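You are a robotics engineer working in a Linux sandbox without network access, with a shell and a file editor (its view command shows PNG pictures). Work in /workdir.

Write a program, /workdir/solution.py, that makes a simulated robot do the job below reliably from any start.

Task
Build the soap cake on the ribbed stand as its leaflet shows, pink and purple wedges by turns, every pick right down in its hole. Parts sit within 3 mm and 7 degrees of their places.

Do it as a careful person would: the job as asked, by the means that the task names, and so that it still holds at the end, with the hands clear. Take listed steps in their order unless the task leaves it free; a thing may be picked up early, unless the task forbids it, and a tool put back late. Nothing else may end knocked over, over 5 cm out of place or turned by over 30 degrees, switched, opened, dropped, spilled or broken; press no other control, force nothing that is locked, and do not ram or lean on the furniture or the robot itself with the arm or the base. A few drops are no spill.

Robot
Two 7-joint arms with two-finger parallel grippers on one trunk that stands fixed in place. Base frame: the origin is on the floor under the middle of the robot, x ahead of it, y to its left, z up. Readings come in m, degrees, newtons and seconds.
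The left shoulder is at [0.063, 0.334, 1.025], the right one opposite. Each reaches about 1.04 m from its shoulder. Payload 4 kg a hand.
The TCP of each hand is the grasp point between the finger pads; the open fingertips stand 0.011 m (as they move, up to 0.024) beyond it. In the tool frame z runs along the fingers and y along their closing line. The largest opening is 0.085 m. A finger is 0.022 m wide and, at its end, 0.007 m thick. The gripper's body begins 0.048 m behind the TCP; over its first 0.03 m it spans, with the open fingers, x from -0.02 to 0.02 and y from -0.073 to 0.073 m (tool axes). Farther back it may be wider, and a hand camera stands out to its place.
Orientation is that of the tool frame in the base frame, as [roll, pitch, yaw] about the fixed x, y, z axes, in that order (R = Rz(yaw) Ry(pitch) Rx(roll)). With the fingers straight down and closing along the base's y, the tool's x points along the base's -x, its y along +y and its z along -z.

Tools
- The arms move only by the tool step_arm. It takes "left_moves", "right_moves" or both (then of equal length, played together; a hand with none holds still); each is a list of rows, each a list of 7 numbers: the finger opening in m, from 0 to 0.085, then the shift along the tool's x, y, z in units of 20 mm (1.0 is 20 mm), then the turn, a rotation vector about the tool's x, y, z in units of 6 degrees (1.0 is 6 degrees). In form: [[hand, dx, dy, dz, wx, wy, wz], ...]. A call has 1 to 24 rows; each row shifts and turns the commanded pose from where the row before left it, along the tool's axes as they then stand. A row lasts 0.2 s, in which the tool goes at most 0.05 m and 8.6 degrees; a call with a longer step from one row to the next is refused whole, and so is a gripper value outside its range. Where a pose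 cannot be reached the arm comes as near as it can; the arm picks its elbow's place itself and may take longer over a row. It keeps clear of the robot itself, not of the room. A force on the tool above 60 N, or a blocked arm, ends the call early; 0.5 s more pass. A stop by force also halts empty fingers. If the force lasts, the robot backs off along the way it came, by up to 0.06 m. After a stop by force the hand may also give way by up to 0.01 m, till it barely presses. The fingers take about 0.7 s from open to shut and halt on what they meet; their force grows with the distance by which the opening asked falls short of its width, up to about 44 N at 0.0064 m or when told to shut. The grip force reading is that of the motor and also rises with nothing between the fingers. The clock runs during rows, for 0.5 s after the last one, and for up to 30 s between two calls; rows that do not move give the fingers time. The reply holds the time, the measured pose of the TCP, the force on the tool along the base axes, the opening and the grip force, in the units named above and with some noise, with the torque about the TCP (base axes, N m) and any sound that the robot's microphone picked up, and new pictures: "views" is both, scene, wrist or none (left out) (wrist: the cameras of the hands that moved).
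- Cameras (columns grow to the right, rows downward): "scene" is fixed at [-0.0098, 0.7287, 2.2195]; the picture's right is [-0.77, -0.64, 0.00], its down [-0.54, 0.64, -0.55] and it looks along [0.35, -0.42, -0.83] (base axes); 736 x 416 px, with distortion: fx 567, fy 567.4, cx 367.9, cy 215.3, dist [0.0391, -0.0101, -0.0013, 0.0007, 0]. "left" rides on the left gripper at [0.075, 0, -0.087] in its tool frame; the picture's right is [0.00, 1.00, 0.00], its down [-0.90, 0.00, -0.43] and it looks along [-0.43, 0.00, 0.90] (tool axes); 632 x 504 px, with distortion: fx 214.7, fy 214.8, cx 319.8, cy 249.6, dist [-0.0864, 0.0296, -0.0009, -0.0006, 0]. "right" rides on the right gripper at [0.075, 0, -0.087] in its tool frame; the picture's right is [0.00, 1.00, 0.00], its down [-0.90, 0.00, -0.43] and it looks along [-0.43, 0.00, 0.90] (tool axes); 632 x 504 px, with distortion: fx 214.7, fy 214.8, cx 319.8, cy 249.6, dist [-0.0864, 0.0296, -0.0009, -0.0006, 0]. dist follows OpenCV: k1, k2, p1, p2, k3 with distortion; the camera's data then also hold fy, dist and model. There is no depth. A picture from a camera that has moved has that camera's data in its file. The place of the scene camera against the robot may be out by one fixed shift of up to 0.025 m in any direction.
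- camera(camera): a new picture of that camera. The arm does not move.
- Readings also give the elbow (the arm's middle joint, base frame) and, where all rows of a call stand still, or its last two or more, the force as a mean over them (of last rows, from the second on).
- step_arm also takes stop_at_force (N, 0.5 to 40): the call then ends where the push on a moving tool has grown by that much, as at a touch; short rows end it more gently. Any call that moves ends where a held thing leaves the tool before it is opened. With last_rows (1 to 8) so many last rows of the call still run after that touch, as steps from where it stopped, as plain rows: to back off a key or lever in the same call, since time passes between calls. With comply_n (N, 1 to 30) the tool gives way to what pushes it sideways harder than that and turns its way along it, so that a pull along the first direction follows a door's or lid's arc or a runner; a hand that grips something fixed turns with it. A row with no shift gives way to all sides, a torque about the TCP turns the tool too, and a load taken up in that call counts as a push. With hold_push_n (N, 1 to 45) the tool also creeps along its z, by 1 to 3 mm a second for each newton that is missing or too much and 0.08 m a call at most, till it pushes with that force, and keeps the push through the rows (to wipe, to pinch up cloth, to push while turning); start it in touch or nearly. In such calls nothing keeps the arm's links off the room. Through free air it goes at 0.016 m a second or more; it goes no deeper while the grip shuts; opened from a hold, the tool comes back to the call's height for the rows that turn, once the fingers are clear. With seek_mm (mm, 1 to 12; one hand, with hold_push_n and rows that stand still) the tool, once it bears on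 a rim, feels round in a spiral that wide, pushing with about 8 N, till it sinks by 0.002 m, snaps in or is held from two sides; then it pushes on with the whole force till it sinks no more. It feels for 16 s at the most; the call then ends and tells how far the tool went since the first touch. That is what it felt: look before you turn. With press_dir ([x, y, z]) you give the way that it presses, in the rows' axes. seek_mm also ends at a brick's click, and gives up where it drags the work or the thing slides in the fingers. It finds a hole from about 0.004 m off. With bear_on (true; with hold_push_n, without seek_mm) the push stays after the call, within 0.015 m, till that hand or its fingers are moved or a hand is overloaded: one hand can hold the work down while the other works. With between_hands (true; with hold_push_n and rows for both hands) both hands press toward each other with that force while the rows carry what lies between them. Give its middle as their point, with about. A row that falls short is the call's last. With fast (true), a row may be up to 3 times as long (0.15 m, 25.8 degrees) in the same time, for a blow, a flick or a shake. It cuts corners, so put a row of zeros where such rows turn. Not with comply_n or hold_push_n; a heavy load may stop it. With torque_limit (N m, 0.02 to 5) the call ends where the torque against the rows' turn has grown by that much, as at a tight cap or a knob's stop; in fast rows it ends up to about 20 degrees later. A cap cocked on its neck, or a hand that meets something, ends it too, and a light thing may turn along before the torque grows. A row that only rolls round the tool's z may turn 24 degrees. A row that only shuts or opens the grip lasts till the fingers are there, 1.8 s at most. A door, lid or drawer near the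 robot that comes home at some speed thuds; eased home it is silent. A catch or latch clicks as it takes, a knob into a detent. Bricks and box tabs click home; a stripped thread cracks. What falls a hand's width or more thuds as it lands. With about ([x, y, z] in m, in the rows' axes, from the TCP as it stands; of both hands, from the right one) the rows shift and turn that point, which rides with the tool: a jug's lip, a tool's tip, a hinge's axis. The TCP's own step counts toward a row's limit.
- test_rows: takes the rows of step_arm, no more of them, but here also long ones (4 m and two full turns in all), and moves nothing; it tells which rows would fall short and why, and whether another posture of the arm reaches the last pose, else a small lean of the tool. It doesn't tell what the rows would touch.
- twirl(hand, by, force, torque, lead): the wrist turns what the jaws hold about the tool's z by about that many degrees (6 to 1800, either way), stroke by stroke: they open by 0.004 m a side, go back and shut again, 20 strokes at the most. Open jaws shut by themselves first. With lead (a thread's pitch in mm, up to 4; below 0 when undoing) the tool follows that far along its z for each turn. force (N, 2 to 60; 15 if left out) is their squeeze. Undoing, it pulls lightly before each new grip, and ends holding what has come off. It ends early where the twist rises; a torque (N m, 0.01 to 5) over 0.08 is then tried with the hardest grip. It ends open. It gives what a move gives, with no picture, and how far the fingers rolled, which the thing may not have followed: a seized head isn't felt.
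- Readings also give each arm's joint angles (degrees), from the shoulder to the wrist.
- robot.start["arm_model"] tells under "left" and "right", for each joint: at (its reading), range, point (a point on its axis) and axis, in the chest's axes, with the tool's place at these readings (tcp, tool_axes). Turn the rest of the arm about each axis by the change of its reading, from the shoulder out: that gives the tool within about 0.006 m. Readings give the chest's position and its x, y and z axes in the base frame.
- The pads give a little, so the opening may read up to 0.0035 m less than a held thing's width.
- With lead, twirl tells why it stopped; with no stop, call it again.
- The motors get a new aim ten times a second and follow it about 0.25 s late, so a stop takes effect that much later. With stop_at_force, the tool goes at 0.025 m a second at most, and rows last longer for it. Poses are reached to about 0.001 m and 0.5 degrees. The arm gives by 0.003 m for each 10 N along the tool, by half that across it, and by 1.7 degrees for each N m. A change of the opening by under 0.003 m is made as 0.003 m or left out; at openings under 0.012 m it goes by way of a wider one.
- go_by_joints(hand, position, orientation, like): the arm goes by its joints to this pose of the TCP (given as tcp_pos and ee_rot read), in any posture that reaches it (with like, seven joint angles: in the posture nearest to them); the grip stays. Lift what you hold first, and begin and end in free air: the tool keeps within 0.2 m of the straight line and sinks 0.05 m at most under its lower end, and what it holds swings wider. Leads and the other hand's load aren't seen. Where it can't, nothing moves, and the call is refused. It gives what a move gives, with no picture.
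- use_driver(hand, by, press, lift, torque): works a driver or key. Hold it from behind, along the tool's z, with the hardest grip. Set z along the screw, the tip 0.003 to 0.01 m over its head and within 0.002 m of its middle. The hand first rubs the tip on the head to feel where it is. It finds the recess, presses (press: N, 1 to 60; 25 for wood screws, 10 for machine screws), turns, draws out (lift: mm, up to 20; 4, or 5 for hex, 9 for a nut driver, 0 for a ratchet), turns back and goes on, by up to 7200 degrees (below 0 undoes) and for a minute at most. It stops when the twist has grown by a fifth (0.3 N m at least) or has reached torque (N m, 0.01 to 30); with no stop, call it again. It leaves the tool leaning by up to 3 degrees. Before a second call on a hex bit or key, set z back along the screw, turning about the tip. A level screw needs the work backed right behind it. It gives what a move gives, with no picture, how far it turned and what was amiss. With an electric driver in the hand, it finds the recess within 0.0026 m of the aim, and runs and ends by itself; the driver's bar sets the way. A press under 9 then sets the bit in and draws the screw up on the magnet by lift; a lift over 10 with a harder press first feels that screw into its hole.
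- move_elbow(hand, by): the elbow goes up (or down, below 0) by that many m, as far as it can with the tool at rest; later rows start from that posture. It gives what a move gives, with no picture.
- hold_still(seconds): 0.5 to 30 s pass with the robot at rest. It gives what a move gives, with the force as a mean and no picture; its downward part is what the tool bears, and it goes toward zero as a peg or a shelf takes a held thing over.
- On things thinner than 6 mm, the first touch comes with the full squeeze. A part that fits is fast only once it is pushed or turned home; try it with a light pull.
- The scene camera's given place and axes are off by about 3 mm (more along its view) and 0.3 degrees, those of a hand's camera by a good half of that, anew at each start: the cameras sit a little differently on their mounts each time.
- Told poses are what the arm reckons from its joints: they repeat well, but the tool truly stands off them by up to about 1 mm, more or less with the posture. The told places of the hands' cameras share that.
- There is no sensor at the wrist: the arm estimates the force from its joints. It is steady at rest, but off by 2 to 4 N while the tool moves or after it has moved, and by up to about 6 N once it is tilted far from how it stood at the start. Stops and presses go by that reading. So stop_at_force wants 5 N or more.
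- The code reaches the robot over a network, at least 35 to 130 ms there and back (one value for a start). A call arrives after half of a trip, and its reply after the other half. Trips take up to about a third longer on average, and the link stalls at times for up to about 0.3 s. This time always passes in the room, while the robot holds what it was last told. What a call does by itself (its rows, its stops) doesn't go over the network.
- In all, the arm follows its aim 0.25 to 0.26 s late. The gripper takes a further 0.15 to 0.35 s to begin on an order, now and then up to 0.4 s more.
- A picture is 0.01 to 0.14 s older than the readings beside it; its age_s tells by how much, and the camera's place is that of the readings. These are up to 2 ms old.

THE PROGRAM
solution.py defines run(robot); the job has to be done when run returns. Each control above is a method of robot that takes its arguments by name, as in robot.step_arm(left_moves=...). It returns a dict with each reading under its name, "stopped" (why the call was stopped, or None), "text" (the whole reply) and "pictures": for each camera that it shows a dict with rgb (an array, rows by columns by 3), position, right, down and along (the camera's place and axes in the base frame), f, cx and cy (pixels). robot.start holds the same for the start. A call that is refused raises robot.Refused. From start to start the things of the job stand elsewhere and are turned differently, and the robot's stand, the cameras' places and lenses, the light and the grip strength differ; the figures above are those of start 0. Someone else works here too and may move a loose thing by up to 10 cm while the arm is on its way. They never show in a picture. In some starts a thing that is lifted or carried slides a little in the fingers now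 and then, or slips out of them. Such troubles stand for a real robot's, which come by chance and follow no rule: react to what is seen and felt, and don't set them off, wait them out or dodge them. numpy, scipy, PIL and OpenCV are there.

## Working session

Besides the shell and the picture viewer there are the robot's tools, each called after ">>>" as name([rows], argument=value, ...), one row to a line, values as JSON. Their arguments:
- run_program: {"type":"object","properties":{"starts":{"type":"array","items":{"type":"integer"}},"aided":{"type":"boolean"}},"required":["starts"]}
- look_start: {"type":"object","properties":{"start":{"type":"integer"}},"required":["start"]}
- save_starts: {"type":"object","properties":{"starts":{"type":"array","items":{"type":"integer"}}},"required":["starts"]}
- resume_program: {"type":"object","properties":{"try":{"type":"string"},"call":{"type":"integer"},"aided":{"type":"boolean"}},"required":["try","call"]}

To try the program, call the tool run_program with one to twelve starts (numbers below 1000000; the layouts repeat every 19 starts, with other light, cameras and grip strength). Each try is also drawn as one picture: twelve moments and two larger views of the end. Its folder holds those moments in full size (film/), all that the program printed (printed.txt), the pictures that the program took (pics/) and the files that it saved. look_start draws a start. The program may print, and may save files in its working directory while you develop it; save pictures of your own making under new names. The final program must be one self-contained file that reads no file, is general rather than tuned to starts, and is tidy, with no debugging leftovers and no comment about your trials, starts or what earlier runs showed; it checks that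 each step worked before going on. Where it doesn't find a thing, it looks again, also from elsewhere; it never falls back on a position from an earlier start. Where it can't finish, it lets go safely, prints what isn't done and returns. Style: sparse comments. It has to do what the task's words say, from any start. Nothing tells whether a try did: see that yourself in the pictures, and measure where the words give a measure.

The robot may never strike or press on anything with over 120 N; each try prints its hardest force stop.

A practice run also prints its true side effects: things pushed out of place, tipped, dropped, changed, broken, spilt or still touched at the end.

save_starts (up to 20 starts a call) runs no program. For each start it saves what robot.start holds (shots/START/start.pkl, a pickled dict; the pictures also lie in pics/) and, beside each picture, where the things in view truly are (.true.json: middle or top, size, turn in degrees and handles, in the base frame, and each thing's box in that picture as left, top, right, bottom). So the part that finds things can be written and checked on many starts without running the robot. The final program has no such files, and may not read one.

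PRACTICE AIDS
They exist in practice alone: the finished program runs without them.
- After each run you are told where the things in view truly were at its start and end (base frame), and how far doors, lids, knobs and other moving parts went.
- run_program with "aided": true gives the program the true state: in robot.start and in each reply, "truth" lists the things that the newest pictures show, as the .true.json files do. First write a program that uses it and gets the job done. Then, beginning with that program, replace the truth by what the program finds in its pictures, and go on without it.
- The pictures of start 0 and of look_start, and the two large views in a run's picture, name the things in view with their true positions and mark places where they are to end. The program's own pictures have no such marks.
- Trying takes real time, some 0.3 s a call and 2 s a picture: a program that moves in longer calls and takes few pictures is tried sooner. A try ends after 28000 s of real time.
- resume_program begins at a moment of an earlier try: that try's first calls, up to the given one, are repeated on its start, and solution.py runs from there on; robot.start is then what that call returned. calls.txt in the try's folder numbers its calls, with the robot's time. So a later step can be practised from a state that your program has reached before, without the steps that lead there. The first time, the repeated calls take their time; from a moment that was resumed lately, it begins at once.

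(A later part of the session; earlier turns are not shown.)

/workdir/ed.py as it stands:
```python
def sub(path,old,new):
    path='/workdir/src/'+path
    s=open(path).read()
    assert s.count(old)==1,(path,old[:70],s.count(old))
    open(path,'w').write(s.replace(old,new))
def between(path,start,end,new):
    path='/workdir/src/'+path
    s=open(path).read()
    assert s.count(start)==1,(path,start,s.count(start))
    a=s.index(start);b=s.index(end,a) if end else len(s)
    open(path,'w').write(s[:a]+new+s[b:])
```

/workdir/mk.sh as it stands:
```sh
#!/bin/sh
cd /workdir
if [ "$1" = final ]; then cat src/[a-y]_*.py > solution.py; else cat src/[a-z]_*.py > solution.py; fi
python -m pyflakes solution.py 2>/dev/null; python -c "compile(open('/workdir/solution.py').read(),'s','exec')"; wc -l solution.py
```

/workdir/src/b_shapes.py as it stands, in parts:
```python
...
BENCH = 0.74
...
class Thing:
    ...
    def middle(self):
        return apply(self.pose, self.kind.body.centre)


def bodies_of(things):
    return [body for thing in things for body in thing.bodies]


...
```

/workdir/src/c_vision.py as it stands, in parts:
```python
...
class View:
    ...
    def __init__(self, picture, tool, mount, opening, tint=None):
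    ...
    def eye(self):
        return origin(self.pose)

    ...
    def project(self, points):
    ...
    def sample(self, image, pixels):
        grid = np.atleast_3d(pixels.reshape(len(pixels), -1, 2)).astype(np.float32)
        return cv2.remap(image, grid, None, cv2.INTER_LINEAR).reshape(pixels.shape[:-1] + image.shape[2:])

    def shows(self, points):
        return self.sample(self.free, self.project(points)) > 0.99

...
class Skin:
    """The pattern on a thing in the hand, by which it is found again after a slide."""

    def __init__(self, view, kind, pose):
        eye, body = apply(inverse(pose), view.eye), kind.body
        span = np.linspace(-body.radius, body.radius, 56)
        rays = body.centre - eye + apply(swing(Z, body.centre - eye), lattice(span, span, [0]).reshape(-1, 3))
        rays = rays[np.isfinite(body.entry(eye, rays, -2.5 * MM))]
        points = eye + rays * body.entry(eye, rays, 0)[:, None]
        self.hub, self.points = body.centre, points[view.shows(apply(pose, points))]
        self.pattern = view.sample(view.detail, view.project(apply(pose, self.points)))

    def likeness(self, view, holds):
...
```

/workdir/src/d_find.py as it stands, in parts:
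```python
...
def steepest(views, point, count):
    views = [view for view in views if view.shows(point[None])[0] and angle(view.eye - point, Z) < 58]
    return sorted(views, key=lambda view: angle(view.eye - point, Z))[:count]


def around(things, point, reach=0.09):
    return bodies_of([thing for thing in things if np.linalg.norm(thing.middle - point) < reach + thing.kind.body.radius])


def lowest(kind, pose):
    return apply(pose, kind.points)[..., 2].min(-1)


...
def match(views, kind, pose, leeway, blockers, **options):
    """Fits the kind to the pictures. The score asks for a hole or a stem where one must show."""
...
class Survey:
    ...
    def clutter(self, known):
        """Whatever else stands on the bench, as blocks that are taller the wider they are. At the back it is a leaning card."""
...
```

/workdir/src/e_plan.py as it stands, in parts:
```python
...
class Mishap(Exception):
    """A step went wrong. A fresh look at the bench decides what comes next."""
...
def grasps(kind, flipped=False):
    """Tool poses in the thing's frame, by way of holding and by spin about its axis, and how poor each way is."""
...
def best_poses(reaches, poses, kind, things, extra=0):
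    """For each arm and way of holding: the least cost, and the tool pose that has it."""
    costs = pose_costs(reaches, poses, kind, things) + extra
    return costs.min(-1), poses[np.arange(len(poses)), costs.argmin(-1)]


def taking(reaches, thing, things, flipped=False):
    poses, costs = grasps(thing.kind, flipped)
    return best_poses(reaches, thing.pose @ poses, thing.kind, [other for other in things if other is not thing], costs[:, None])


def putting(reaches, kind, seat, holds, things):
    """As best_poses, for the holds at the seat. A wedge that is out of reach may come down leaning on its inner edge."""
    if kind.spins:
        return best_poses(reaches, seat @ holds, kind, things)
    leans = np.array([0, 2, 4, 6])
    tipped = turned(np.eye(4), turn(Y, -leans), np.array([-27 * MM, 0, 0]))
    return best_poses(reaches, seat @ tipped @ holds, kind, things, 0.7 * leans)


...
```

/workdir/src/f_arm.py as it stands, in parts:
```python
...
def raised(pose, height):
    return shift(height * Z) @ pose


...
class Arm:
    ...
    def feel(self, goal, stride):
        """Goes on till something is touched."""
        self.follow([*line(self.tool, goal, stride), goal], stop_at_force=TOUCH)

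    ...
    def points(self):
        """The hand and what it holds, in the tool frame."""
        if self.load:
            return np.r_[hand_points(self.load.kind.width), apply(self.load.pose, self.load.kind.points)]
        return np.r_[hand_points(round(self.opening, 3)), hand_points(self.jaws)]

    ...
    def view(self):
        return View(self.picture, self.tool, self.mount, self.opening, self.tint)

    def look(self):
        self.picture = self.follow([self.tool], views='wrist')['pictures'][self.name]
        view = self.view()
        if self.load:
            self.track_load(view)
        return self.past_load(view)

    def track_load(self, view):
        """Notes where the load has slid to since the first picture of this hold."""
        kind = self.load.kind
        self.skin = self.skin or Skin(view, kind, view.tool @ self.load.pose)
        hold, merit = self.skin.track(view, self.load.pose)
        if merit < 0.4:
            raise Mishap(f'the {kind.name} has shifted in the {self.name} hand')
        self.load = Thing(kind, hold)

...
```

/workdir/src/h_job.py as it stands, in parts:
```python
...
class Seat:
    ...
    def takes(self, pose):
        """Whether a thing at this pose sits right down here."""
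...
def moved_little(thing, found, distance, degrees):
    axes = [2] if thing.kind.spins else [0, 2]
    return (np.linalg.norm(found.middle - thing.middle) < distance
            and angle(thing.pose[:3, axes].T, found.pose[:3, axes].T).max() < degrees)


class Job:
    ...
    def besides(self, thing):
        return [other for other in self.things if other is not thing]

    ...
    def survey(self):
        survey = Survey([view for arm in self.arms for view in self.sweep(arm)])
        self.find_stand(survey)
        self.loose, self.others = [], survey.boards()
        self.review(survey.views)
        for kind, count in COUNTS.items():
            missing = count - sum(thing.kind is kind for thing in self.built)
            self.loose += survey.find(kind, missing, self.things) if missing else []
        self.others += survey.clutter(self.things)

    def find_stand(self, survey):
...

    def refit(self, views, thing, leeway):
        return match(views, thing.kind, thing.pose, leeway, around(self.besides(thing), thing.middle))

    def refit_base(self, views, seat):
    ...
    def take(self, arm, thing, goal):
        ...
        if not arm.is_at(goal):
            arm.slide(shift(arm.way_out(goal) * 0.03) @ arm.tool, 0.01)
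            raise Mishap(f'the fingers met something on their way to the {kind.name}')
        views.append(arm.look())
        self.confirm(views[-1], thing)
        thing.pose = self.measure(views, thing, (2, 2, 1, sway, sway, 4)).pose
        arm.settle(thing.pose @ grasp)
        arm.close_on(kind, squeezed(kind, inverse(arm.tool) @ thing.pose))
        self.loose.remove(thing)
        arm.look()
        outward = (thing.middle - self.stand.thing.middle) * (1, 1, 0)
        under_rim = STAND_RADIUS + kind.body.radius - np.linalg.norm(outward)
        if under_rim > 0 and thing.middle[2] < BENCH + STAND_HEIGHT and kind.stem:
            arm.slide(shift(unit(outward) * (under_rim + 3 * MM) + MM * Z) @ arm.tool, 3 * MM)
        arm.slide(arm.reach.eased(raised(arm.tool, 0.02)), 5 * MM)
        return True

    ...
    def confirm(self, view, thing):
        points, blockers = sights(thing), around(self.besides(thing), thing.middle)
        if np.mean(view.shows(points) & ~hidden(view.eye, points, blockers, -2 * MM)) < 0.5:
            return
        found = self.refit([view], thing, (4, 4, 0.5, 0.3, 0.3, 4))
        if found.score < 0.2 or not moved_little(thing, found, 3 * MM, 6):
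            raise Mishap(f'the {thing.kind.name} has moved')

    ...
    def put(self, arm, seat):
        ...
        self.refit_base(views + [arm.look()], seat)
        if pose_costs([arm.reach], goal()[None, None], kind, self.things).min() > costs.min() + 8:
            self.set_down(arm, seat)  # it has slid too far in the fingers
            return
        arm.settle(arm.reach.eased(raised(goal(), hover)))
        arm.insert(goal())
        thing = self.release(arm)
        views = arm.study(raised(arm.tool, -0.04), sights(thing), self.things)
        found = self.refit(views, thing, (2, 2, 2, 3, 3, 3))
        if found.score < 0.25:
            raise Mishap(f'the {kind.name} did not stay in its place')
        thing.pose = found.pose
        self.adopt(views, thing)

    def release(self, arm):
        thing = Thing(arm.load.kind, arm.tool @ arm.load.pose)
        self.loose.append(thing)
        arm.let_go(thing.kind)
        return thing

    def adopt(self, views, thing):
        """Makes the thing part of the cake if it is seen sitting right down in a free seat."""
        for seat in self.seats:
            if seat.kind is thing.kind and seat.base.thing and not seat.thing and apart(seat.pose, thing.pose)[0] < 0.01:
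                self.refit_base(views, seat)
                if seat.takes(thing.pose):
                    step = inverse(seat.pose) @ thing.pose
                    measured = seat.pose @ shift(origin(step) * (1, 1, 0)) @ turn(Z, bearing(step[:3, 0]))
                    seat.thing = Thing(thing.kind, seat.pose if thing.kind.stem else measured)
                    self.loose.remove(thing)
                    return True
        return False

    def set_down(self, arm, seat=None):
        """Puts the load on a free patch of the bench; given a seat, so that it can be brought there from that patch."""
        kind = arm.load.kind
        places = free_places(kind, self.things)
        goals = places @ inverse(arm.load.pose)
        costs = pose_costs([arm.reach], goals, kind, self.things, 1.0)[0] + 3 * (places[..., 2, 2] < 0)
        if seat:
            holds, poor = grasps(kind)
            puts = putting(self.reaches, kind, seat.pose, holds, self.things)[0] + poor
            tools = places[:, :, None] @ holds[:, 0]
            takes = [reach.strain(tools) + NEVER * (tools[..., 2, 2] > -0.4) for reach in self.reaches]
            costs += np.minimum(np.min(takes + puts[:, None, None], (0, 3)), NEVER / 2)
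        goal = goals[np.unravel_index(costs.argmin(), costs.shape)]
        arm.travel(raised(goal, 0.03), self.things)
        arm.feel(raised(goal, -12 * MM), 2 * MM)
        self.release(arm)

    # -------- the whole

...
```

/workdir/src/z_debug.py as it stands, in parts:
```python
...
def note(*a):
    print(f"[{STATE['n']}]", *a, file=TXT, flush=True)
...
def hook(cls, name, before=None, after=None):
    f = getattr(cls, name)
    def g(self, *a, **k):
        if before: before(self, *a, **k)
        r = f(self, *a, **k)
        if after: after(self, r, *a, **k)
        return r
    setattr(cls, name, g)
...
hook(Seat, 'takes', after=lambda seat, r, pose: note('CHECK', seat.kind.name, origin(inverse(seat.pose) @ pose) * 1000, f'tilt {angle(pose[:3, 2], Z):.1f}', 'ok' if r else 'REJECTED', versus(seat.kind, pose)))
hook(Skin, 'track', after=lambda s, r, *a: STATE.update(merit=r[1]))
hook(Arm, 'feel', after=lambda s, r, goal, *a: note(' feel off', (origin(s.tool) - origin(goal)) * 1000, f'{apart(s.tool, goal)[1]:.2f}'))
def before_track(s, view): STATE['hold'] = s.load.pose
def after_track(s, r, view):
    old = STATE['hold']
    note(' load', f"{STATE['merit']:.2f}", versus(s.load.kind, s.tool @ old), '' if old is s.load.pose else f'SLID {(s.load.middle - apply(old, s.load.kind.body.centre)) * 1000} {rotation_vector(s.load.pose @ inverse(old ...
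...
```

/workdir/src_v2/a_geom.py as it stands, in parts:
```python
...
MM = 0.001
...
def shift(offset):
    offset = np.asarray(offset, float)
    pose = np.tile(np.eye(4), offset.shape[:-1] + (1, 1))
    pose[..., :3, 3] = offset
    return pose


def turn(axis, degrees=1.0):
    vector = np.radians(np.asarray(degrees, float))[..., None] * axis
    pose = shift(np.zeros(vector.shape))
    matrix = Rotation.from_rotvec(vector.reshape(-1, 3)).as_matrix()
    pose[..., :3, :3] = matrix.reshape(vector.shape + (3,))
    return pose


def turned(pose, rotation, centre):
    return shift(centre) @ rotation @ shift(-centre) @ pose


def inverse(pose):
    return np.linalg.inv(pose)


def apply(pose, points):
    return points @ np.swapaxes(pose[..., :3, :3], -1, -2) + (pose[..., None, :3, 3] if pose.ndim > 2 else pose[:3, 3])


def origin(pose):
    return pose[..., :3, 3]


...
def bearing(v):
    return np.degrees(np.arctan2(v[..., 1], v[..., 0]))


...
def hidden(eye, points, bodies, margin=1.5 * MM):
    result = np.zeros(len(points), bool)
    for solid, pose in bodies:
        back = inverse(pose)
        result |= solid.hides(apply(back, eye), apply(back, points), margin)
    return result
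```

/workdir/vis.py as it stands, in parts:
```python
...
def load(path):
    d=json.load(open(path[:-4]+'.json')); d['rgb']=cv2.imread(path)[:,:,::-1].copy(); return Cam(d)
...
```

View /workdir/v/a.png

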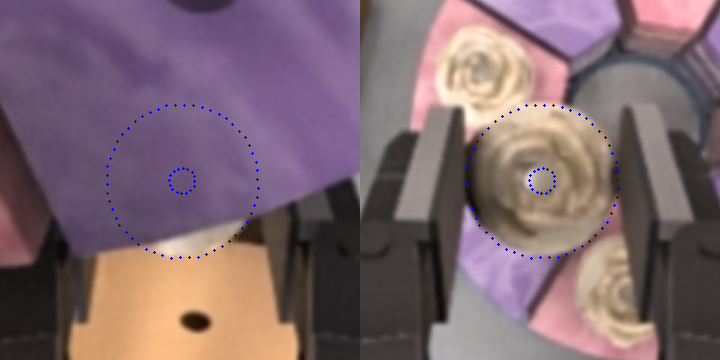

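```bash
cd /workdir && export OMP_NUM_THREADS=1 OPENBLAS_NUM_THREADS=1 && cp -r src src_v3 && cat > e1.py <<'E'
from ed import *
sub('c_vision.py',"    def __init__(self, view, kind, pose):\n","    def __init__(self, view, kind, pose, blockers):\n")
sub('c_vision.py',"""        self.hub, self.points = body.centre, points[view.shows(apply(pose, points))]
""","""        points = points[view.shows(apply(pose, points))]
        self.hub, self.points = body.centre, points[~hidden(view.eye, apply(pose, points), blockers)]
        self.usable = len(self.points) > 0.5 * len(points)
""")
sub('c_vision.py',"""        self.pattern = view.sample(view.detail, view.project(apply(pose, self.points)))
""","""        self.pattern = view.sample(view.detail, view.project(apply(pose, self.points))) if self.usable else None
""")
sub('d_find.py',"def around(things, point, reach=0.09):","def around(things, point, reach=0.12):")
sub('f_arm.py',"    def look(self):\n","    def look(self, blockers=()):\n")
sub('f_arm.py',"""        if self.load:
            self.track_load(view)
        return""","""        if self.load and self.skin and self.skin.usable:
            self.track_load(view)
        elif self.load:
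            self.skin = Skin(view, self.load.kind, view.tool @ self.load.pose, blockers)
        return""")
sub('f_arm.py',"""        self.skin = self.skin or Skin(view, kind, view.tool @ self.load.pose)
""","")
sub('h_job.py',"""        self.loose.remove(thing)
        arm.look()
""","""        self.loose.remove(thing)
        arm.look(bodies_of(self.things))
""")
sub('h_job.py',"if found.score < 0.2 or not moved_little(thing, found, 3 * MM, 6):","if found.score < 0.08 or not moved_little(thing, found, 4.5 * MM, 8):")
sub('h_job.py',"""    def refit(self, views, thing, leeway):
        return match(views, thing.kind, thing.pose, leeway, around(self.besides(thing), thing.middle))
""","""    def refit(self, views, thing, leeway, start=None):
        return match(views, thing.kind, thing.pose if start is None else start, leeway, around(self.besides(thing), thing.middle))
""")
between('h_job.py',"        found = self.refit(views, thing, (2, 2, 2, 3, 3, 3))\n        if found.score < 0.25","    def release(","""        if not self.adopt(views, thing):
            found = self.refit(views, thing, (3, 3, 3, 5, 5, 5), self.refit(views, thing, (3, 3, 3, 5, 5, 5)).pose)
            if found.score < 0.25:
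                raise Mishap(f'the {kind.name} did not stay in its place')
            thing.pose = found.pose

""")
between('h_job.py',"                if seat.takes(thing.pose):","                    self.loose.remove(thing)","""                found = Thing(thing.kind, thing.pose if thing.kind.stem else seat.pose)
                for _ in range(2):
                    found = self.refit(views, thing, (2, 2, 2, 3, 3, 3), found.pose)
                if found.score > 0.3 and seat.takes(found.pose):
                    step = inverse(seat.pose) @ found.pose
                    measured = seat.pose @ shift(origin(step) * (1, 1, 0)) @ turn(Z, bearing(step[:3, 0]))
                    seat.thing = Thing(thing.kind, seat.pose if thing.kind.stem else measured)
""")
sub('h_job.py',"""        self.others += survey.clutter(self.things)
""","""        for thing in sorted(filter(self.astray, self.loose), key=lambda thing: thing.middle[2]):
            self.adopt(steepest(survey.views, thing.middle, 5), thing)
        self.others += survey.clutter(self.things)
""")
sub('h_job.py',"""        arm.feel(raised(goal, -12 * MM), 2 * MM)
        self.release(arm)
""","""        arm.feel(raised(goal, -12 * MM), 2 * MM)
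        thing = self.release(arm)
        thing.pose = raised(thing.pose, BENCH - lowest(kind, thing.pose))
""")
between('e_plan.py',"def taking(","def putting(",'''def taking(reaches, thing, things, flipped=False):
    """As best_poses, for the grasps on the thing. For a wedge that is out of reach the hand may lean a little."""
    poses, costs = grasps(thing.kind, flipped)
    leans = np.array([0] if thing.kind.spins else [0, -3, 3, -6, 6])
    poses = thing.pose @ poses @ turned(np.eye(4), turn(X, leans), 12 * MM * Z)
    others = [other for other in things if other is not thing]
    return best_poses(reaches, poses, thing.kind, others, costs[:, None] + 0.7 * abs(leans) + 2 * (leans != 0))


''')
sub('z_debug.py',"def before_track(s, view)","def before_track(s, view, *a)")
sub('z_debug.py',"def after_track(s, r, view)","def after_track(s, r, view, *a)")
sub('z_debug.py',"hook(Skin, 'track',","hook(Skin, '__init__', after=lambda s, r, *a: note(' skin', len(s.points), s.usable))\nhook(Skin, 'track',")
E
python e1.py && ./mk.sh && cat t8.py | head -40
```

```text
1586 solution.py
from dev import *
from multiprocessing import Pool
F=pickle.load(open('v/found.pkl','rb'))
class R: start=pickle.load(open('shots/0/start.pkl','rb'))
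def one(s):
    cv2.setNumThreads(1)
    known=[Thing(KINDS[n],p,sc) for n,p,sc in F[s]]
    J=Job(R);J.stand.thing=known[0];J.loose=[t for t in known if t.kind in COUNTS]
    J.others=[t for t in known if t.kind is BOARD]+Survey(views_of(s)).clutter(known)
    out=[f'{s}:'];t0=time.time()
    def take(arm,thing,goal):
        c=pose_costs([arm.reach],goal[None,None],thing.kind,J.besides(thing)).min()
        out.append(f'{arm.name[0].upper()}{angle(goal[:3,2],-Z):.0f}:{c:.0f}');arm.load=Thing(thing.kind,inverse(goal)@thing.pose);J.loose.remove(thing);return True
    def put(arm,seat):
        holds=turn(Z,np.arange(0,360,10) if seat.kind.spins else [0])@inverse(arm.load.pose)
        c,g=putting([arm.reach],seat.kind,seat.pose,holds[None],J.things);out[-1]+=f'>{c.min():.0f}';seat.thing=Thing(seat.kind,seat.pose);arm.load=None
    def over(giver,given,taken):
        t=J.partner(giver);out.append(f'[over {origin(given).round(2)} z {given[:3,2].round(1)} {taken[:3,2].round(1)} strain {giver.reach.strain(given):.1f} {t.reach.strain(taken):.1f}]')
        t.load=Thing(giver.load.kind,inverse(taken)@given@giver.load.pose);giver.load=None;return t
    J.take,J.put,J.hand_over=take,put,over
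    for a in J.arms:
        a.travel=lambda g,t,a=a:None
        a.feel=lambda g,st,a=a:setattr(a,'tool',raised(g,6*MM)) or out.append(f'[down {origin(g).round(2)}]')
        a.let_go=lambda k,a=a:setattr(a,'load',None)
    for step in J.steps:
        out.append('|')
        for _ in range(8):
            seats=[x for x in step if not x.thing]
            if not seats: break
            try: J.fill(seats)
            except Mishap as m: out.append(str(m));return ' '.join(out)
    return ' '.join(out)+f' {time.time()-t0:.0f}s'
if __name__=='__main__':
    with Pool(2) as p:
        for r in p.map(one,[int(a) for a in sys.argv[1:]] or range(19),1): print(r)
```

```bash
cd /workdir && export OMP_NUM_THREADS=1 OPENBLAS_NUM_THREADS=1 && python - <<'E'
from ed import *
sub('h_job.py',"""        for thing in sorted(filter(self.astray, self.loose), key=lambda thing: thing.middle[2]):
            self.adopt(steepest(survey.views, thing.middle, 5), thing)
""","")
E
./mk.sh; sed -i "s/a.let_go=lambda k,a=a:setattr(a,'load',None)/a.let_go=lambda k,a=a:setattr(a,'load',None)/" t8.py; time python t8.py | cut -c1-260
```

```text
1584 solution.py
0: | L0:0>0 L0:0>0 L8:0>0 L22:0>0 | L0:0>1 R0:0>1 L0:0>1 R15:0>3 | L7:0>1 L23:0>1 L7:1>1 L7:1>1 | L15:0>1 R26:0>1 R22:0>1 R13:0>1 | L8:0>0 | L7:0>0 | R30:0>1 9s
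1: | R0:0>0 R0:0>0 L7:0>0 R23:0>0 | R0:0>1 R0:0>1 R0:0>2 L7:0>2 | L6:1 [over [0.6  0.11 0.93] z [-0.1 -1.  -0. ] [-0.2  0.9 -0.4] strain 0.1 0.0]>1 L7:0>1 L22:0>1 L30:0>1 | R7:0>1 R15:0>1 R18:0>1 R7:1>1 | R7:0>0 | L15:0>0 | R15:0>1 11s
2: | R0:0>0 R7:0>0 R23:0>0 R30:0>4 | R0:0>1 R0:0>1 R7:0>3 R15:0>6 | L23:0>1 R15:1>1 R30:1>1 L7:0 [over [ 0.6  -0.19  0.93] z [-0.3 -0.9 -0.4] [ 0.2  1.  -0. ] strain 0.0 0.1]>1 | R7:0>1 R23:0>1 R7:1>1 R12:0>1 | R8:0>0 | R23:0>0 | R7:1>1 10s
3: | L0:0>0 L0:0>0 R7:0>0 L30:0>0 | L0:0>1 R0:0>1 L7:0>2 R8:0>2 | L8:0>1 L26:0>1 L23:0>1 L7:1>1 | R15:0>1 R48:0>1 L30:0>1 R8:1>1 | L7:0>0 | L15:0>0 | R7:1>1 8s
4: | R8:0>0 R8:0>0 R15:0>0 R30:0>4 | R0:0>1 R0:0>1 R15:1>3 R15:0>6 | L23:0>1 L22:0>1 R22:1>1 L14:8>1 | R15:0>1 R7:1>1 R30:0>1 R8:1>1 | R8:0>0 | L30:0>0 | R8:0>1 12s
5: | L0:0>0 L0:0>0 R8:0>0 L30:0>0 | R0:0>1 L0:0>1 L8:0>2 R8:0>2 | L15:0>1 L23:0>1 L8:1>1 L7:1>1 | R7:0>1 R8:0>1 R15:0>1 L30:0>1 | L7:0>0 | L7:0>0 | R7:1>1 9s
6: | L0:0>0 L0:0>0 R8:0>0 L30:0>0 | R0:0>1 L0:0>1 L8:0>2 R8:0>2 | L8:0>1 L15:0>1 L15:0>1 L23:0>1 | R7:0>1 R15:0>1 R22:0>1 L15:1>1 | L8:0>0 | L7:0>0 | R7:1>1 8s
7: | L0:0>0 L0:0>0 R7:0>0 L30:0>0 | L0:0>1 R0:0>1 L7:0>2 R8:0>2 | L7:0>1 L23:0>1 L3:0>1 L4:0>1 | R26:0>1 R48:0>1 R8:0>1 L30:0>1 | L7:0>0 | L7:0>0 | R22:0>1 9s
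8: | R0:0>0 R0:0>0 L7:0>0 R22:0>0 | R0:0>1 R0:0>1 R8:0>2 L8:0>2 | L8:0>1 L15:0>1 L22:0>1 L7:1>1 | R8:0>1 R30:0>1 R7:1>1 R7:1>1 | R8:0>0 | L15:0>0 | R22:1>1 9s
9: | R0:0>0 R0:0>0 L7:0>0 R22:0>0 | R0:0>1 R0:0>1 R0:0>2 L7:0>2 | L8:0>1 L15:0>1 L22:0>1 L7:1>1 | R15:0>1 R15:0>1 R26:0>1 L15:1>1 | R8:0>0 | L13:0>0 | R7:1>1 9s
10: | L0:0>0 L0:0>0 L7:0>0 L23:0>0 | R0:0>1 L0:0>1 L0:0>1 R15:0>3 | L8:0>1 L8:0>1 L15:0>1 L7:1>1 | R8:0>1 R15:0>1 R22:0>1 L7:1>1 | L7:0>0 | L8:0>0 | R15:1>1 10s
11: | L0:0>0 L0:0>0 L15:0>0 L23:1>0 | L0:0>1 L0:0>1 L0:1>1 L0:0>2 | L8:0>1 L7:0>1 L8:1>1 L13:0>1 | R15:0>1 R22:0>1 R23:0>1 L7:1>1 | L0:0>0 | L8:0>0 | L7:1>1 9s
12: | R0:0>0 R8:0>0 L7:0>0 R23:0>0 | R0:0>1 R0:0>1 R0:0>1 R8:0>3 | L15:0>1 L15:0>1 L18:0>1 R15:1>1 | R7:0>1 R15:0>1 R7:1>1 R7:1>1 | R0:0>0 | L15:0>0 | R8:0>1 9s
13: | L0:0>0 L0:0>0 R7:0>0 L30:0>0 | R0:0>1 L0:0>1 L7:0>2 R8:0>2 | L7:0>1 L23:0>1 L7:0>1 L4:0>1 | R8:0>1 R26:0>1 L26:0>1 R7:1>1 | L7:0>0 | L6:0>0 | R7:0>1 10s
14: | L0:0>0 L0:0>0 L0:0>0 L15:0>0 | L0:0>1 L0:0>1 L0:0>1 L0:0>2 | L8:0>1 L15:0>1 L7:1>1 L4:0>1 | L15:0>1 R15:0>1 L22:0>1 L15:1>1 | L0:0>0 | L8:0>0 | L15:0>1 9s
15: | L0:0>0 L0:0>0 R8:0>0 L30:0>0 | R0:0>1 L0:0>1 L7:0>2 R7:0>2 | L15:0>1 L30:0>1 L7:1>1 L7:1>1 | R8:0>1 R23:0>1 R7:1>1 R4:0>1 | L7:0>0 | L7:0>0 | R7:1>1 10s
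16: | L0:0>0 L0:0>0 L7:0>0 L23:0>0 | L0:0>1 R0:0>1 L0:0>1 R15:0>3 | L8:0>1 L7:0>1 L7:1>1 L3:0>1 | R26:0>1 R15:1>1 L15:1>1 R14:0>1 | L7:0>0 | L7:0>0 | R23:0>1 9s
17: | L0:0>0 L7:0>0 L15:0>0 L22:0>4 | L0:0>1 L0:0>1 L8:0>2 R23:0>8 | L15:0>1 L19:0>1 L18:0>1 L30:0>1 | R18:0>1 R30:0>1 L7:1>1 L15:1>1 | L8:0>0 | L8:1>0 | R30:0>1 8s
18: | L0:0>0 L0:0>0 L8:0>0 L23:0>0 | L0:0>1 R0:0>1 L0:0>1 R15:0>3 | L8:0>1 L15:0>1 L15:0>1 L7:1>1 | R8:0>1 L26:0>1 R22:0>1 R23:0>1 | L8:0>0 | L7:0>0 | R18:0>1 9s
real	1m39.770s
user	3m9.890s
sys	0m1.947s
```

>>> run_program(starts=[4,27,29,31,33,34,35,37,38], aided=true)

```text
start 4: the program ran to its end; ended at 1570 s after 837 calls; force stops 0; side effects: none; picture: runs/014_start4/film.png
truly, at the start (base frame, m): pink soap wedge middle [0.597, -0.003, 0.762], turned -2.0 degrees; cream soap peony middle [0.689, 0.069, 0.761], turned -90.0 degrees; pink soap wedge middle [0.614, 0.086, 0.762], turned 173.0 degrees; cream soap peony middle [0.83, 0.215, 0.755], turned -121.0 degrees; pink soap wedge middle [0.589, 0.162, 0.762], turned -179.0 degrees; cream soap peony middle [0.661, 0.252, 0.755], turned 15.0 degrees; pink soap wedge middle [0.564, 0.254, 0.762], turned -1.0 degrees; cream soap peony middle [0.761, 0.029, 0.752], turned 6.0 degrees; purple soap wedge middle [0.583, -0.159, 0.762], turned -62.0 degrees; red soap peony middle [0.689, -0.239, 0.761], turned -90.0 degrees; purple soap wedge middle [0.592, -0.241, 0.762], turned -178.0 degrees; red soap peony middle [0.816, -0.248, 0.755], turned 50.0 degrees; purple soap wedge middle [0.599, -0.317, 0.762], turned 4.0 degrees; red soap peony middle [0.643, -0.43, 0.755], turned 69.0 degrees; purple soap wedge middle [0.555, -0.408, 0.762], turned 26.0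 degrees; red soap peony middle [0.755, -0.305, 0.761], turned 120.0 degrees
truly, at the end (base frame, m): pink soap wedge middle [0.74, -0.139, 0.792], turned -91.0 degrees; cream soap peony middle [0.74, -0.14, 0.818], turned -162.0 degrees; pink soap wedge middle [0.686, -0.085, 0.792], turned -180.0 degrees; cream soap peony middle [0.74, -0.027, 0.818], turned -122.0 degrees; pink soap wedge middle [0.74, -0.029, 0.792], turned 90.0 degrees; cream soap peony middle [0.798, -0.085, 0.818], turned 4.0 degrees; pink soap wedge middle [0.796, -0.085, 0.792], turned -1.0 degrees; cream soap peony middle [0.683, -0.085, 0.818], turned -5.0 degrees; purple soap wedge middle [0.701, -0.123, 0.792], turned -135.0 degrees; red soap peony middle [0.699, -0.124, 0.818], turned -71.0 degrees; purple soap wedge middle [0.779, -0.046, 0.792], turned 45.0 degrees; red soap peony middle [0.781, -0.124, 0.818], turned 91.0 degrees; purple soap wedge middle [0.78, -0.123, 0.792], turned -45.0 degrees; red soap peony middle [0.781, -0.044, 0.818], turned 7.0 degrees; purple soap wedge middle [0.701, -0.045, 0.792], turned 135.0 degrees; red soap peony middle [0.699, -0.044, 0.818], turned 145.0 degrees
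the pink wedge is not where it was
the purple wedge slipped out of the right hand
the big yellow peony slipped out of the right hand
The cake is built.

start 27: the program ran to its end; ended at 1295 s after 692 calls; force stops 0; side effects: none; picture: runs/014_start27/film.png
truly, at the start (base frame, m): pink soap wedge middle [0.557, 0.046, 0.762], turned -1.0 degrees; cream soap peony middle [0.681, 0.313, 0.755], turned -31.0 degrees; pink soap wedge middle [0.551, 0.122, 0.762], turned 178.0 degrees; cream soap peony middle [0.836, 0.18, 0.755], turned -93.0 degrees; pink soap wedge middle [0.55, 0.198, 0.762], turned -1.0 degrees; cream soap peony middle [0.805, 0.256, 0.755], turned -97.0 degrees; pink soap wedge middle [0.572, 0.279, 0.762], turned 179.0 degrees; cream soap peony middle [0.717, 0.18, 0.761], turned 117.0 degrees; purple soap wedge middle [0.551, -0.113, 0.762], turned -13.0 degrees; red soap peony middle [0.629, -0.194, 0.761], turned -93.0 degrees; purple soap wedge middle [0.551, -0.192, 0.762], turned 178.0 degrees; red soap peony middle [0.863, -0.148, 0.755], turned 128.0 degrees; purple soap wedge middle [0.543, -0.273, 0.762], turned 3.0 degrees; red soap peony middle [0.502, -0.337, 0.755], turned -98.0 degrees; purple soap wedge middle [0.514, -0.409, 0.763], turned 46.0 degrees; red soap peony middle [0.692, -0.263, 0.761], turned 117.0 degrees
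truly, at the end (base frame, m): pink soap wedge middle [0.691, -0.09, 0.792], turned -90.0 degrees; cream soap peony middle [0.749, -0.035, 0.818], turned -108.0 degrees; pink soap wedge middle [0.635, -0.034, 0.792], turned -180.0 degrees; cream soap peony middle [0.691, -0.092, 0.818], turned -112.0 degrees; pink soap wedge middle [0.747, -0.035, 0.792], turned 0.0 degrees; cream soap peony middle [0.689, 0.022, 0.818], turned -81.0 degrees; pink soap wedge middle [0.689, 0.021, 0.792], turned 90.0 degrees; cream soap peony middle [0.634, -0.034, 0.818], turned 49.0 degrees; purple soap wedge middle [0.729, 0.005, 0.792], turned 45.0 degrees; red soap peony middle [0.65, -0.074, 0.818], turned 114.0 degrees; purple soap wedge middle [0.73, -0.073, 0.792], turned -45.0 degrees; red soap peony middle [0.73, 0.007, 0.818], turned 92.0 degrees; purple soap wedge middle [0.652, 0.004, 0.792], turned 135.0 degrees; red soap peony middle [0.732, -0.074, 0.818], turned -144.0 degrees; purple soap wedge middle [0.652, -0.073, 0.792], turned -135.0 degrees; red soap peony middle [0.65, 0.006, 0.818], turned 101.0 degrees
the cream peony has moved
The cake is built.

start 29: the program ran to its end; ended at 1910 s after 990 calls; force stops 0; side effects: none; picture: runs/014_start29/film.png
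truly, at the start (base frame, m): pink soap wedge middle [0.524, 0.147, 0.762], turned -180.0 degrees; cream soap peony middle [0.812, 0.311, 0.755], turned -96.0 degrees; pink soap wedge middle [0.551, 0.222, 0.762], turned 178.0 degrees; cream soap peony middle [0.639, 0.285, 0.761], turned -20.0 degrees; pink soap wedge middle [0.534, 0.299, 0.762], turned 5.0 degrees; cream soap peony middle [0.715, 0.408, 0.755], turned 136.0 degrees; pink soap wedge middle [0.504, 0.445, 0.763], turned -51.0 degrees; cream soap peony middle [0.756, 0.312, 0.755], turned -69.0 degrees; purple soap wedge middle [0.53, -0.002, 0.762], turned -8.0 degrees; red soap peony middle [0.636, -0.079, 0.761], turned -89.0 degrees; purple soap wedge middle [0.546, -0.098, 0.762], turned -180.0 degrees; red soap peony middle [0.816, -0.042, 0.755], turned -3.0 degrees; purple soap wedge middle [0.541, -0.175, 0.762], turned -100.0 degrees; red soap peony middle [0.671, -0.284, 0.755], turned -109.0 degrees; purple soap wedge middle [0.517, -0.274, 0.762], turned 154.0 degrees; red soap peony middle [0.796, -0.098, 0.755], turned 42.0 degrees
truly, at the end (base frame, m): pink soap wedge middle [0.746, 0.064, 0.792], turned 0.0 degrees; cream soap peony middle [0.633, 0.064, 0.818], turned -2.0 degrees; pink soap wedge middle [0.69, 0.01, 0.792], turned -90.0 degrees; cream soap peony middle [0.691, 0.123, 0.818], turned 98.0 degrees; pink soap wedge middle [0.691, 0.121, 0.792], turned 91.0 degrees; cream soap peony middle [0.69, 0.007, 0.818], turned 67.0 degrees; pink soap wedge middle [0.636, 0.064, 0.792], turned 180.0 degrees; cream soap peony middle [0.749, 0.063, 0.818], turned 118.0 degrees; purple soap wedge middle [0.73, 0.104, 0.792], turned 45.0 degrees; red soap peony middle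 [0.732, 0.105, 0.818], turned -46.0 degrees; purple soap wedge middle [0.73, 0.026, 0.792], turned -46.0 degrees; red soap peony middle [0.732, 0.025, 0.818], turned 23.0 degrees; purple soap wedge middle [0.652, 0.103, 0.792], turned 135.0 degrees; red soap peony middle [0.649, 0.025, 0.818], turned -157.0 degrees; purple soap wedge middle [0.651, 0.026, 0.792], turned -136.0 degrees; red soap peony middle [0.651, 0.105, 0.818], turned 85.0 degrees
the pink wedge is not where it was
the pink wedge has moved
the pink wedge has moved
the pink wedge has moved
the cream peony does not go into its place
The cake is built.

start 31: the program ran to its end; ended at 1273 s after 689 calls; force stops 0; side effects: none; picture: runs/014_start31/film.png
truly, at the start (base frame, m): pink soap wedge middle [0.547, -0.003, 0.762], turned -2.0 degrees; cream soap peony middle [0.771, 0.043, 0.755], turned -167.0 degrees; pink soap wedge middle [0.551, 0.072, 0.762], turned 178.0 degrees; cream soap peony middle [0.632, 0.138, 0.761], turned -20.0 degrees; pink soap wedge middle [0.547, 0.147, 0.762], turned 3.0 degrees; cream soap peony middle [0.668, 0.243, 0.753], turned -110.0 degrees; pink soap wedge middle [0.539, 0.227, 0.762], turned -180.0 degrees; cream soap peony middle [0.764, 0.179, 0.755], turned -168.0 degrees; purple soap wedge middle [0.538, -0.149, 0.762], turned -8.0 degrees; red soap peony middle [0.525, -0.488, 0.755], turned -132.0 degrees; purple soap wedge middle [0.53, -0.236, 0.762], turned -180.0 degrees; red soap peony middle [0.635, -0.297, 0.761], turned -21.0 degrees; purple soap wedge middle [0.547, -0.317, 0.762], turned 3.0 degrees; red soap peony middle [0.768, -0.32, 0.755], turned -169.0 degrees; purple soap wedge middle [0.555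, -0.392, 0.762], turned 179.0 degrees; red soap peony middle [0.701, -0.298, 0.761], turned 119.0 degrees
truly, at the end (base frame, m): pink soap wedge middle [0.691, -0.14, 0.792], turned -90.0 degrees; cream soap peony middle [0.691, -0.029, 0.818], turned -117.0 degrees; pink soap wedge middle [0.691, -0.031, 0.792], turned 90.0 degrees; cream soap peony middle [0.749, -0.084, 0.818], turned 51.0 degrees; pink soap wedge middle [0.746, -0.084, 0.792], turned -1.0 degrees; cream soap peony middle [0.691, -0.143, 0.818], turned 146.0 degrees; pink soap wedge middle [0.636, -0.085, 0.792], turned 180.0 degrees; cream soap peony middle [0.635, -0.085, 0.818], turned 98.0 degrees; purple soap wedge middle [0.73, -0.124, 0.792], turned -45.0 degrees; red soap peony middle [0.65, -0.046, 0.818], turned -123.0 degrees; purple soap wedge middle [0.73, -0.047, 0.792], turned 45.0 degrees; red soap peony middle [0.65, -0.124, 0.818], turned -123.0 degrees; purple soap wedge middle [0.651, -0.123, 0.792], turned -135.0 degrees; red soap peony middle [0.732, -0.045, 0.818], turned -145.0 degrees; purple soap wedge middle [0.651, -0.047, 0.792], turned 135.0 degrees; red soap peony middle [0.732, -0.125, 0.818], turned 71.0 degrees
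The cake is built.

start 33: the program ran to its end; ended at 1196 s after 652 calls; force stops 0; side effects: none; picture: runs/014_start33/film.png
truly, at the start (base frame, m): pink soap wedge middle [0.559, 0.196, 0.762], turned 2.0 degrees; cream soap peony middle [0.639, 0.269, 0.761], turned -90.0 degrees; pink soap wedge middle [0.551, 0.272, 0.762], turned 178.0 degrees; cream soap peony middle [0.743, 0.39, 0.752], turned -81.0 degrees; pink soap wedge middle [0.547, 0.347, 0.762], turned 3.0 degrees; cream soap peony middle [0.803, 0.37, 0.755], turned -144.0 degrees; pink soap wedge middle [0.541, 0.426, 0.762], turned 177.0 degrees; cream soap peony middle [0.505, 0.522, 0.755], turned -156.0 degrees; purple soap wedge middle [0.547, 0.033, 0.762], turned -2.0 degrees; red soap peony middle [0.816, -0.001, 0.755], turned 9.0 degrees; purple soap wedge middle [0.543, -0.042, 0.762], turned -180.0 degrees; red soap peony middle [0.809, -0.131, 0.755], turned 172.0 degrees; purple soap wedge middle [0.547, -0.117, 0.762], turned 3.0 degrees; red soap peony middle [0.601, -0.221, 0.755], turned -44.0 degrees; purple soap wedge middle [0.525, -0.198, 0.762], turned -166.0 degrees; red soap peony middle [0.687, -0.085, 0.761], turned 120.0 degrees
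truly, at the end (base frame, m): pink soap wedge middle [0.636, 0.115, 0.792], turned 179.0 degrees; pink soap wedge middle [0.746, 0.115, 0.792], turned 0.0 degrees; cream soap peony middle [0.747, 0.115, 0.818], turned -162.0 degrees; pink soap wedge middle [0.69, 0.17, 0.792], turned 90.0 degrees; cream soap peony middle [0.69, 0.172, 0.818], turned 128.0 degrees; purple soap wedge middle [0.729, 0.153, 0.792], turned 45.0 degrees; red soap peony middle [0.731, 0.075, 0.818], turned 31.0 degrees; red soap peony middle [0.651, 0.155, 0.818], turned -163.0 degrees; purple soap wedge middle [0.652, 0.154, 0.792], turned 136.0 degrees; purple soap wedge middle [0.73, 0.077, 0.792], turned -45.0 degrees; red soap peony middle [0.731, 0.155, 0.818], turned 140.0 degrees; tall round soap middle [0.691, 0.114, 0.807], turned 100.0 degrees; short mold wall middle [0.55, -0.499, 0.76], turned -90.0 degrees; sage soap middle [0.595, 0.515, 0.75], turned 5.0 degrees; short mold wall middle [0.55, -0.665, 0.76], turned -90.0 degrees; brown mailer right inner wall middle [0.63, 0.613, 0.741], turned to 0.0 degrees (shut 90.0, open 0.0)
truly, parts that move: brown mailer right inner wall turns from 90 (shut) to 0 (open) degrees: 0 at the start, 0 to 0 on the way, 0 at the end
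The cake is built.

start 34: the program ran to its end; ended at 1497 s after 781 calls; force stops 0; side effects: none; picture: runs/014_start34/film.png
truly, at the start (base frame, m): pink soap wedge middle [0.547, 0.097, 0.762], turned -2.0 degrees; cream soap peony middle [0.65, 0.156, 0.761], turned -90.0 degrees; pink soap wedge middle [0.533, 0.172, 0.762], turned 101.0 degrees; cream soap peony middle [0.887, 0.208, 0.755], turned -49.0 degrees; pink soap wedge middle [0.547, 0.247, 0.762], turned 3.0 degrees; cream soap peony middle [0.711, 0.353, 0.755], turned 114.0 degrees; pink soap wedge middle [0.532, 0.337, 0.762], turned 171.0 degrees; cream soap peony middle [0.716, 0.222, 0.761], turned 120.0 degrees; purple soap wedge middle [0.526, -0.067, 0.762], turned 5.0 degrees; red soap peony middle [0.651, -0.13, 0.761], turned -94.0 degrees; purple soap wedge middle [0.567, -0.153, 0.762], turned -89.0 degrees; red soap peony middle [0.826, -0.153, 0.755], turned -126.0 degrees; purple soap wedge middle [0.544, -0.252, 0.762], turned -90.0 degrees; red soap peony middle [0.653, -0.336, 0.755], turned -123.0 degrees; purple soap wedge middle [0.562, -0.324, 0.762], turned 102.0 degrees; red soap peony middle [0.746, -0.249, 0.753], turned -87.0 degrees
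truly, at the end (base frame, m): pink soap wedge middle [0.691, -0.039, 0.792], turned -90.0 degrees; cream soap peony middle [0.634, 0.015, 0.818], turned -60.0 degrees; pink soap wedge middle [0.636, 0.015, 0.792], turned 180.0 degrees; cream soap peony middle [0.749, 0.015, 0.818], turned -119.0 degrees; pink soap wedge middle [0.691, 0.071, 0.792], turned 90.0 degrees; cream soap peony middle [0.69, -0.042, 0.818], turned 55.0 degrees; pink soap wedge middle [0.746, 0.015, 0.792], turned 1.0 degrees; cream soap peony middle [0.69, 0.073, 0.818], turned -122.0 degrees; purple soap wedge middle [0.73, 0.054, 0.792], turned 45.0 degrees; red soap peony middle [0.651, 0.055, 0.818], turned -75.0 degrees; purple soap wedge middle [0.652, 0.054, 0.792], turned 135.0 degrees; red soap peony middle [0.732, -0.024, 0.818], turned -98.0 degrees; purple soap wedge middle [0.73, -0.023, 0.792], turned -45.0 degrees; red soap peony middle [0.65, -0.024, 0.818], turned -175.0 degrees; purple soap wedge middle [0.652, -0.023, 0.792], turned -135.0 degrees; red soap peony middle [0.732, 0.056, 0.818], turned -105.0 degrees
the pink wedge is not where it was
the left arm did not get where it was sent
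The cake is built.

start 35: the program ran to its end; ended at 1252 s after 692 calls; force stops 0; side effects: none; picture: runs/014_start35/film.png
truly, at the start (base frame, m): pink soap wedge middle [0.531, 0.147, 0.762], turned -4.0 degrees; cream soap peony middle [0.627, 0.216, 0.761], turned -89.0 degrees; pink soap wedge middle [0.551, 0.222, 0.762], turned 178.0 degrees; cream soap peony middle [0.785, 0.323, 0.755], turned -89.0 degrees; pink soap wedge middle [0.547, 0.297, 0.762], turned 3.0 degrees; cream soap peony middle [0.783, 0.24, 0.755], turned -95.0 degrees; pink soap wedge middle [0.551, 0.374, 0.762], turned -180.0 degrees; cream soap peony middle [0.729, 0.36, 0.753], turned -140.0 degrees; purple soap wedge middle [0.526, -0.012, 0.762], turned -3.0 degrees; red soap peony middle [0.7, -0.101, 0.761], turned -101.0 degrees; purple soap wedge middle [0.551, -0.092, 0.762], turned 178.0 degrees; red soap peony middle [0.747, -0.286, 0.752], turned 163.0 degrees; purple soap wedge middle [0.547, -0.167, 0.762], turned 3.0 degrees; red soap peony middle [0.675, -0.231, 0.761], turned 39.0 degrees; purple soap wedge middle [0.557, -0.256, 0.762], turned -41.0 degrees; red soap peony middle [0.782, -0.234, 0.752], turned 84.0 degrees
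truly, at the end (base frame, m): pink soap wedge middle [0.745, 0.065, 0.792], turned 0.0 degrees; cream soap peony middle [0.689, 0.123, 0.818], turned -49.0 degrees; pink soap wedge middle [0.636, 0.064, 0.792], turned -180.0 degrees; cream soap peony middle [0.69, 0.008, 0.818], turned -91.0 degrees; pink soap wedge middle [0.689, 0.121, 0.792], turned 90.0 degrees; cream soap peony middle [0.634, 0.064, 0.818], turned -172.0 degrees; pink soap wedge middle [0.69, 0.01, 0.792], turned -90.0 degrees; cream soap peony middle [0.748, 0.065, 0.818], turned 126.0 degrees; purple soap wedge middle [0.729, 0.103, 0.792], turned 45.0 degrees; red soap peony middle [0.731, 0.105, 0.818], turned -118.0 degrees; purple soap wedge middle [0.652, 0.104, 0.792], turned 135.0 degrees; red soap peony middle [0.731, 0.025, 0.818], turned -61.0 degrees; purple soap wedge middle [0.73, 0.026, 0.792], turned -45.0 degrees; red soap peony middle [0.651, 0.106, 0.818], turned -25.0 degrees; purple soap wedge middle [0.652, 0.026, 0.792], turned -135.0 degrees; red soap peony middle [0.651, 0.025, 0.818], turned 33.0 degrees
The cake is built.

start 37: the program ran to its end; ended at 1258 s after 678 calls; force stops 0; side effects: none; picture: runs/014_start37/film.png
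truly, at the start (base frame, m): pink soap wedge middle [0.547, 0.147, 0.762], turned -2.0 degrees; cream soap peony middle [0.798, 0.311, 0.755], turned -101.0 degrees; pink soap wedge middle [0.551, 0.222, 0.762], turned 178.0 degrees; cream soap peony middle [0.824, 0.243, 0.755], turned 129.0 degrees; pink soap wedge middle [0.548, 0.308, 0.762], turned -1.0 degrees; cream soap peony middle [0.751, 0.41, 0.755], turned 3.0 degrees; pink soap wedge middle [0.534, 0.39, 0.763], turned 162.0 degrees; cream soap peony middle [0.705, 0.285, 0.761], turned 120.0 degrees; purple soap wedge middle [0.538, -0.014, 0.762], turned 6.0 degrees; red soap peony middle [0.817, -0.013, 0.755], turned -154.0 degrees; purple soap wedge middle [0.551, -0.092, 0.762], turned 178.0 degrees; red soap peony middle [0.601, -0.149, 0.752], turned -100.0 degrees; purple soap wedge middle [0.547, -0.167, 0.762], turned 3.0 degrees; red soap peony middle [0.527, -0.351, 0.755], turned -64.0 degrees; purple soap wedge middle [0.549, -0.251, 0.762], turned 146.0 degrees; red soap peony middle [0.852, -0.127, 0.755], turned -20.0 degrees
truly, at the end (base frame, m): pink soap wedge middle [0.691, 0.12, 0.792], turned 90.0 degrees; pink soap wedge middle [0.691, 0.009, 0.792], turned -90.0 degrees; pink soap wedge middle [0.636, 0.065, 0.792], turned -180.0 degrees; purple soap wedge middle [0.73, 0.104, 0.792], turned 45.0 degrees; purple soap wedge middle [0.652, 0.104, 0.792], turned 135.0 degrees; purple soap wedge middle [0.73, 0.027, 0.792], turned -45.0 degrees; purple soap wedge middle [0.651, 0.026, 0.792], turned -135.0 degrees; short mold wall middle [0.55, -0.549, 0.76], turned -90.0 degrees; sage soap middle [0.595, 0.465, 0.75], turned 5.0 degrees; brown mailer right inner wall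 middle [0.63, 0.564, 0.741], turned to 0.0 degrees (shut 90.0, open 0.0); brass thumb nut middle [0.585, -0.337, 0.747], turned 90.0 degrees; brown mailer right front ear middle [0.546, 0.635, 0.741], turned to -0.0 degrees (shut 90.0, open 0.0); brown mailer right wall top middle [0.63, 0.595, 0.741], turned to 0.0 degrees (shut 90.0, open 0.0); long mold wall middle [0.71, -0.452, 0.76], turned 0.0 degrees; brass thumb nut middle [0.645, -0.337, 0.747], turned 90.0 degrees; brown mailer right outer wall middle [0.63, 0.628, 0.741], turned to -0.0 degrees (shut 90.0, open 0.0)
truly, parts that move: brown mailer right inner wall turns from 90 (shut) to 0 (open) degrees: 0 at the start, 0 to 0 on the way, 0 at the end; brown mailer right front ear turns from 90 (shut) to 0 (open) degrees: -0 at the start, -0 to -0 on the way, -0 at the end; brown mailer right wall top turns from 90 (shut) to 0 (open) degrees: 0 at the start, 0 to 0 on the way, 0 at the end; brown mailer right outer wall turns from 90 (shut) to 0 (open) degrees: -0 at the start, -0 to -0 on the way, -0 at the end
The cake is built.

start 38: the program ran to its end; ended at 1666 s after 859 calls; force stops 0; side effects: none; picture: runs/014_start38/film.png
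truly, at the start (base frame, m): pink soap wedge middle [0.534, 0.138, 0.762], turned -44.0 degrees; cream soap peony middle [0.828, 0.152, 0.755], turned -80.0 degrees; pink soap wedge middle [0.551, 0.222, 0.762], turned 178.0 degrees; cream soap peony middle [0.637, 0.285, 0.761], turned -23.0 degrees; pink soap wedge middle [0.547, 0.297, 0.762], turned 3.0 degrees; cream soap peony middle [0.79, 0.314, 0.755], turned -73.0 degrees; pink soap wedge middle [0.555, 0.373, 0.762], turned 176.0 degrees; cream soap peony middle [0.703, 0.281, 0.761], turned 117.0 degrees; purple soap wedge middle [0.547, -0.017, 0.762], turned -2.0 degrees; red soap peony middle [0.73, -0.249, 0.753], turned -45.0 degrees; purple soap wedge middle [0.551, -0.092, 0.762], turned 178.0 degrees; red soap peony middle [0.652, -0.273, 0.752], turned 26.0 degrees; purple soap wedge middle [0.546, -0.17, 0.762], turned 1.0 degrees; red soap peony middle [0.52, -0.252, 0.755], turned 108.0 degrees; purple soap wedge middle [0.508, -0.333, 0.762], turned 40.0 degrees; red soap peony middle [0.829, -0.179, 0.755], turned 87.0 degrees
truly, at the end (base frame, m): pink soap wedge middle [0.745, 0.065, 0.792], turned 0.0 degrees; pink soap wedge middle [0.69, 0.12, 0.792], turned 90.0 degrees; cream soap peony middle [0.633, 0.064, 0.818], turned -124.0 degrees; pink soap wedge middle [0.69, 0.011, 0.792], turned -90.0 degrees; cream soap peony middle [0.689, 0.009, 0.818], turned -81.0 degrees; pink soap wedge middle [0.635, 0.064, 0.792], turned 180.0 degrees; cream soap peony middle [0.69, 0.122, 0.818], turned 145.0 degrees; purple soap wedge middle [0.729, 0.027, 0.792], turned -45.0 degrees; red soap peony middle [0.649, 0.026, 0.818], turned -85.0 degrees; purple soap wedge middle [0.651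, 0.104, 0.792], turned 135.0 degrees; red soap peony middle [0.65, 0.105, 0.818], turned 174.0 degrees; purple soap wedge middle [0.651, 0.027, 0.792], turned -136.0 degrees; purple soap wedge middle [0.73, 0.103, 0.792], turned 45.0 degrees; tall round soap middle [0.691, 0.065, 0.807], turned 91.0 degrees; fluted green soap middle [0.691, 0.065, 0.848], turned -93.0 degrees; big yellow soap peony middle [0.691, 0.066, 0.866], turned -49.0 degrees
the purple wedge slipped out of the left hand
the left arm was stopped: stopped in row 4 (left hand): the held thing left the tool; the commanded pose is now the measured one
the tall round soap slipped out of the left hand
the right arm did not get where it was sent
The cake is built.
```

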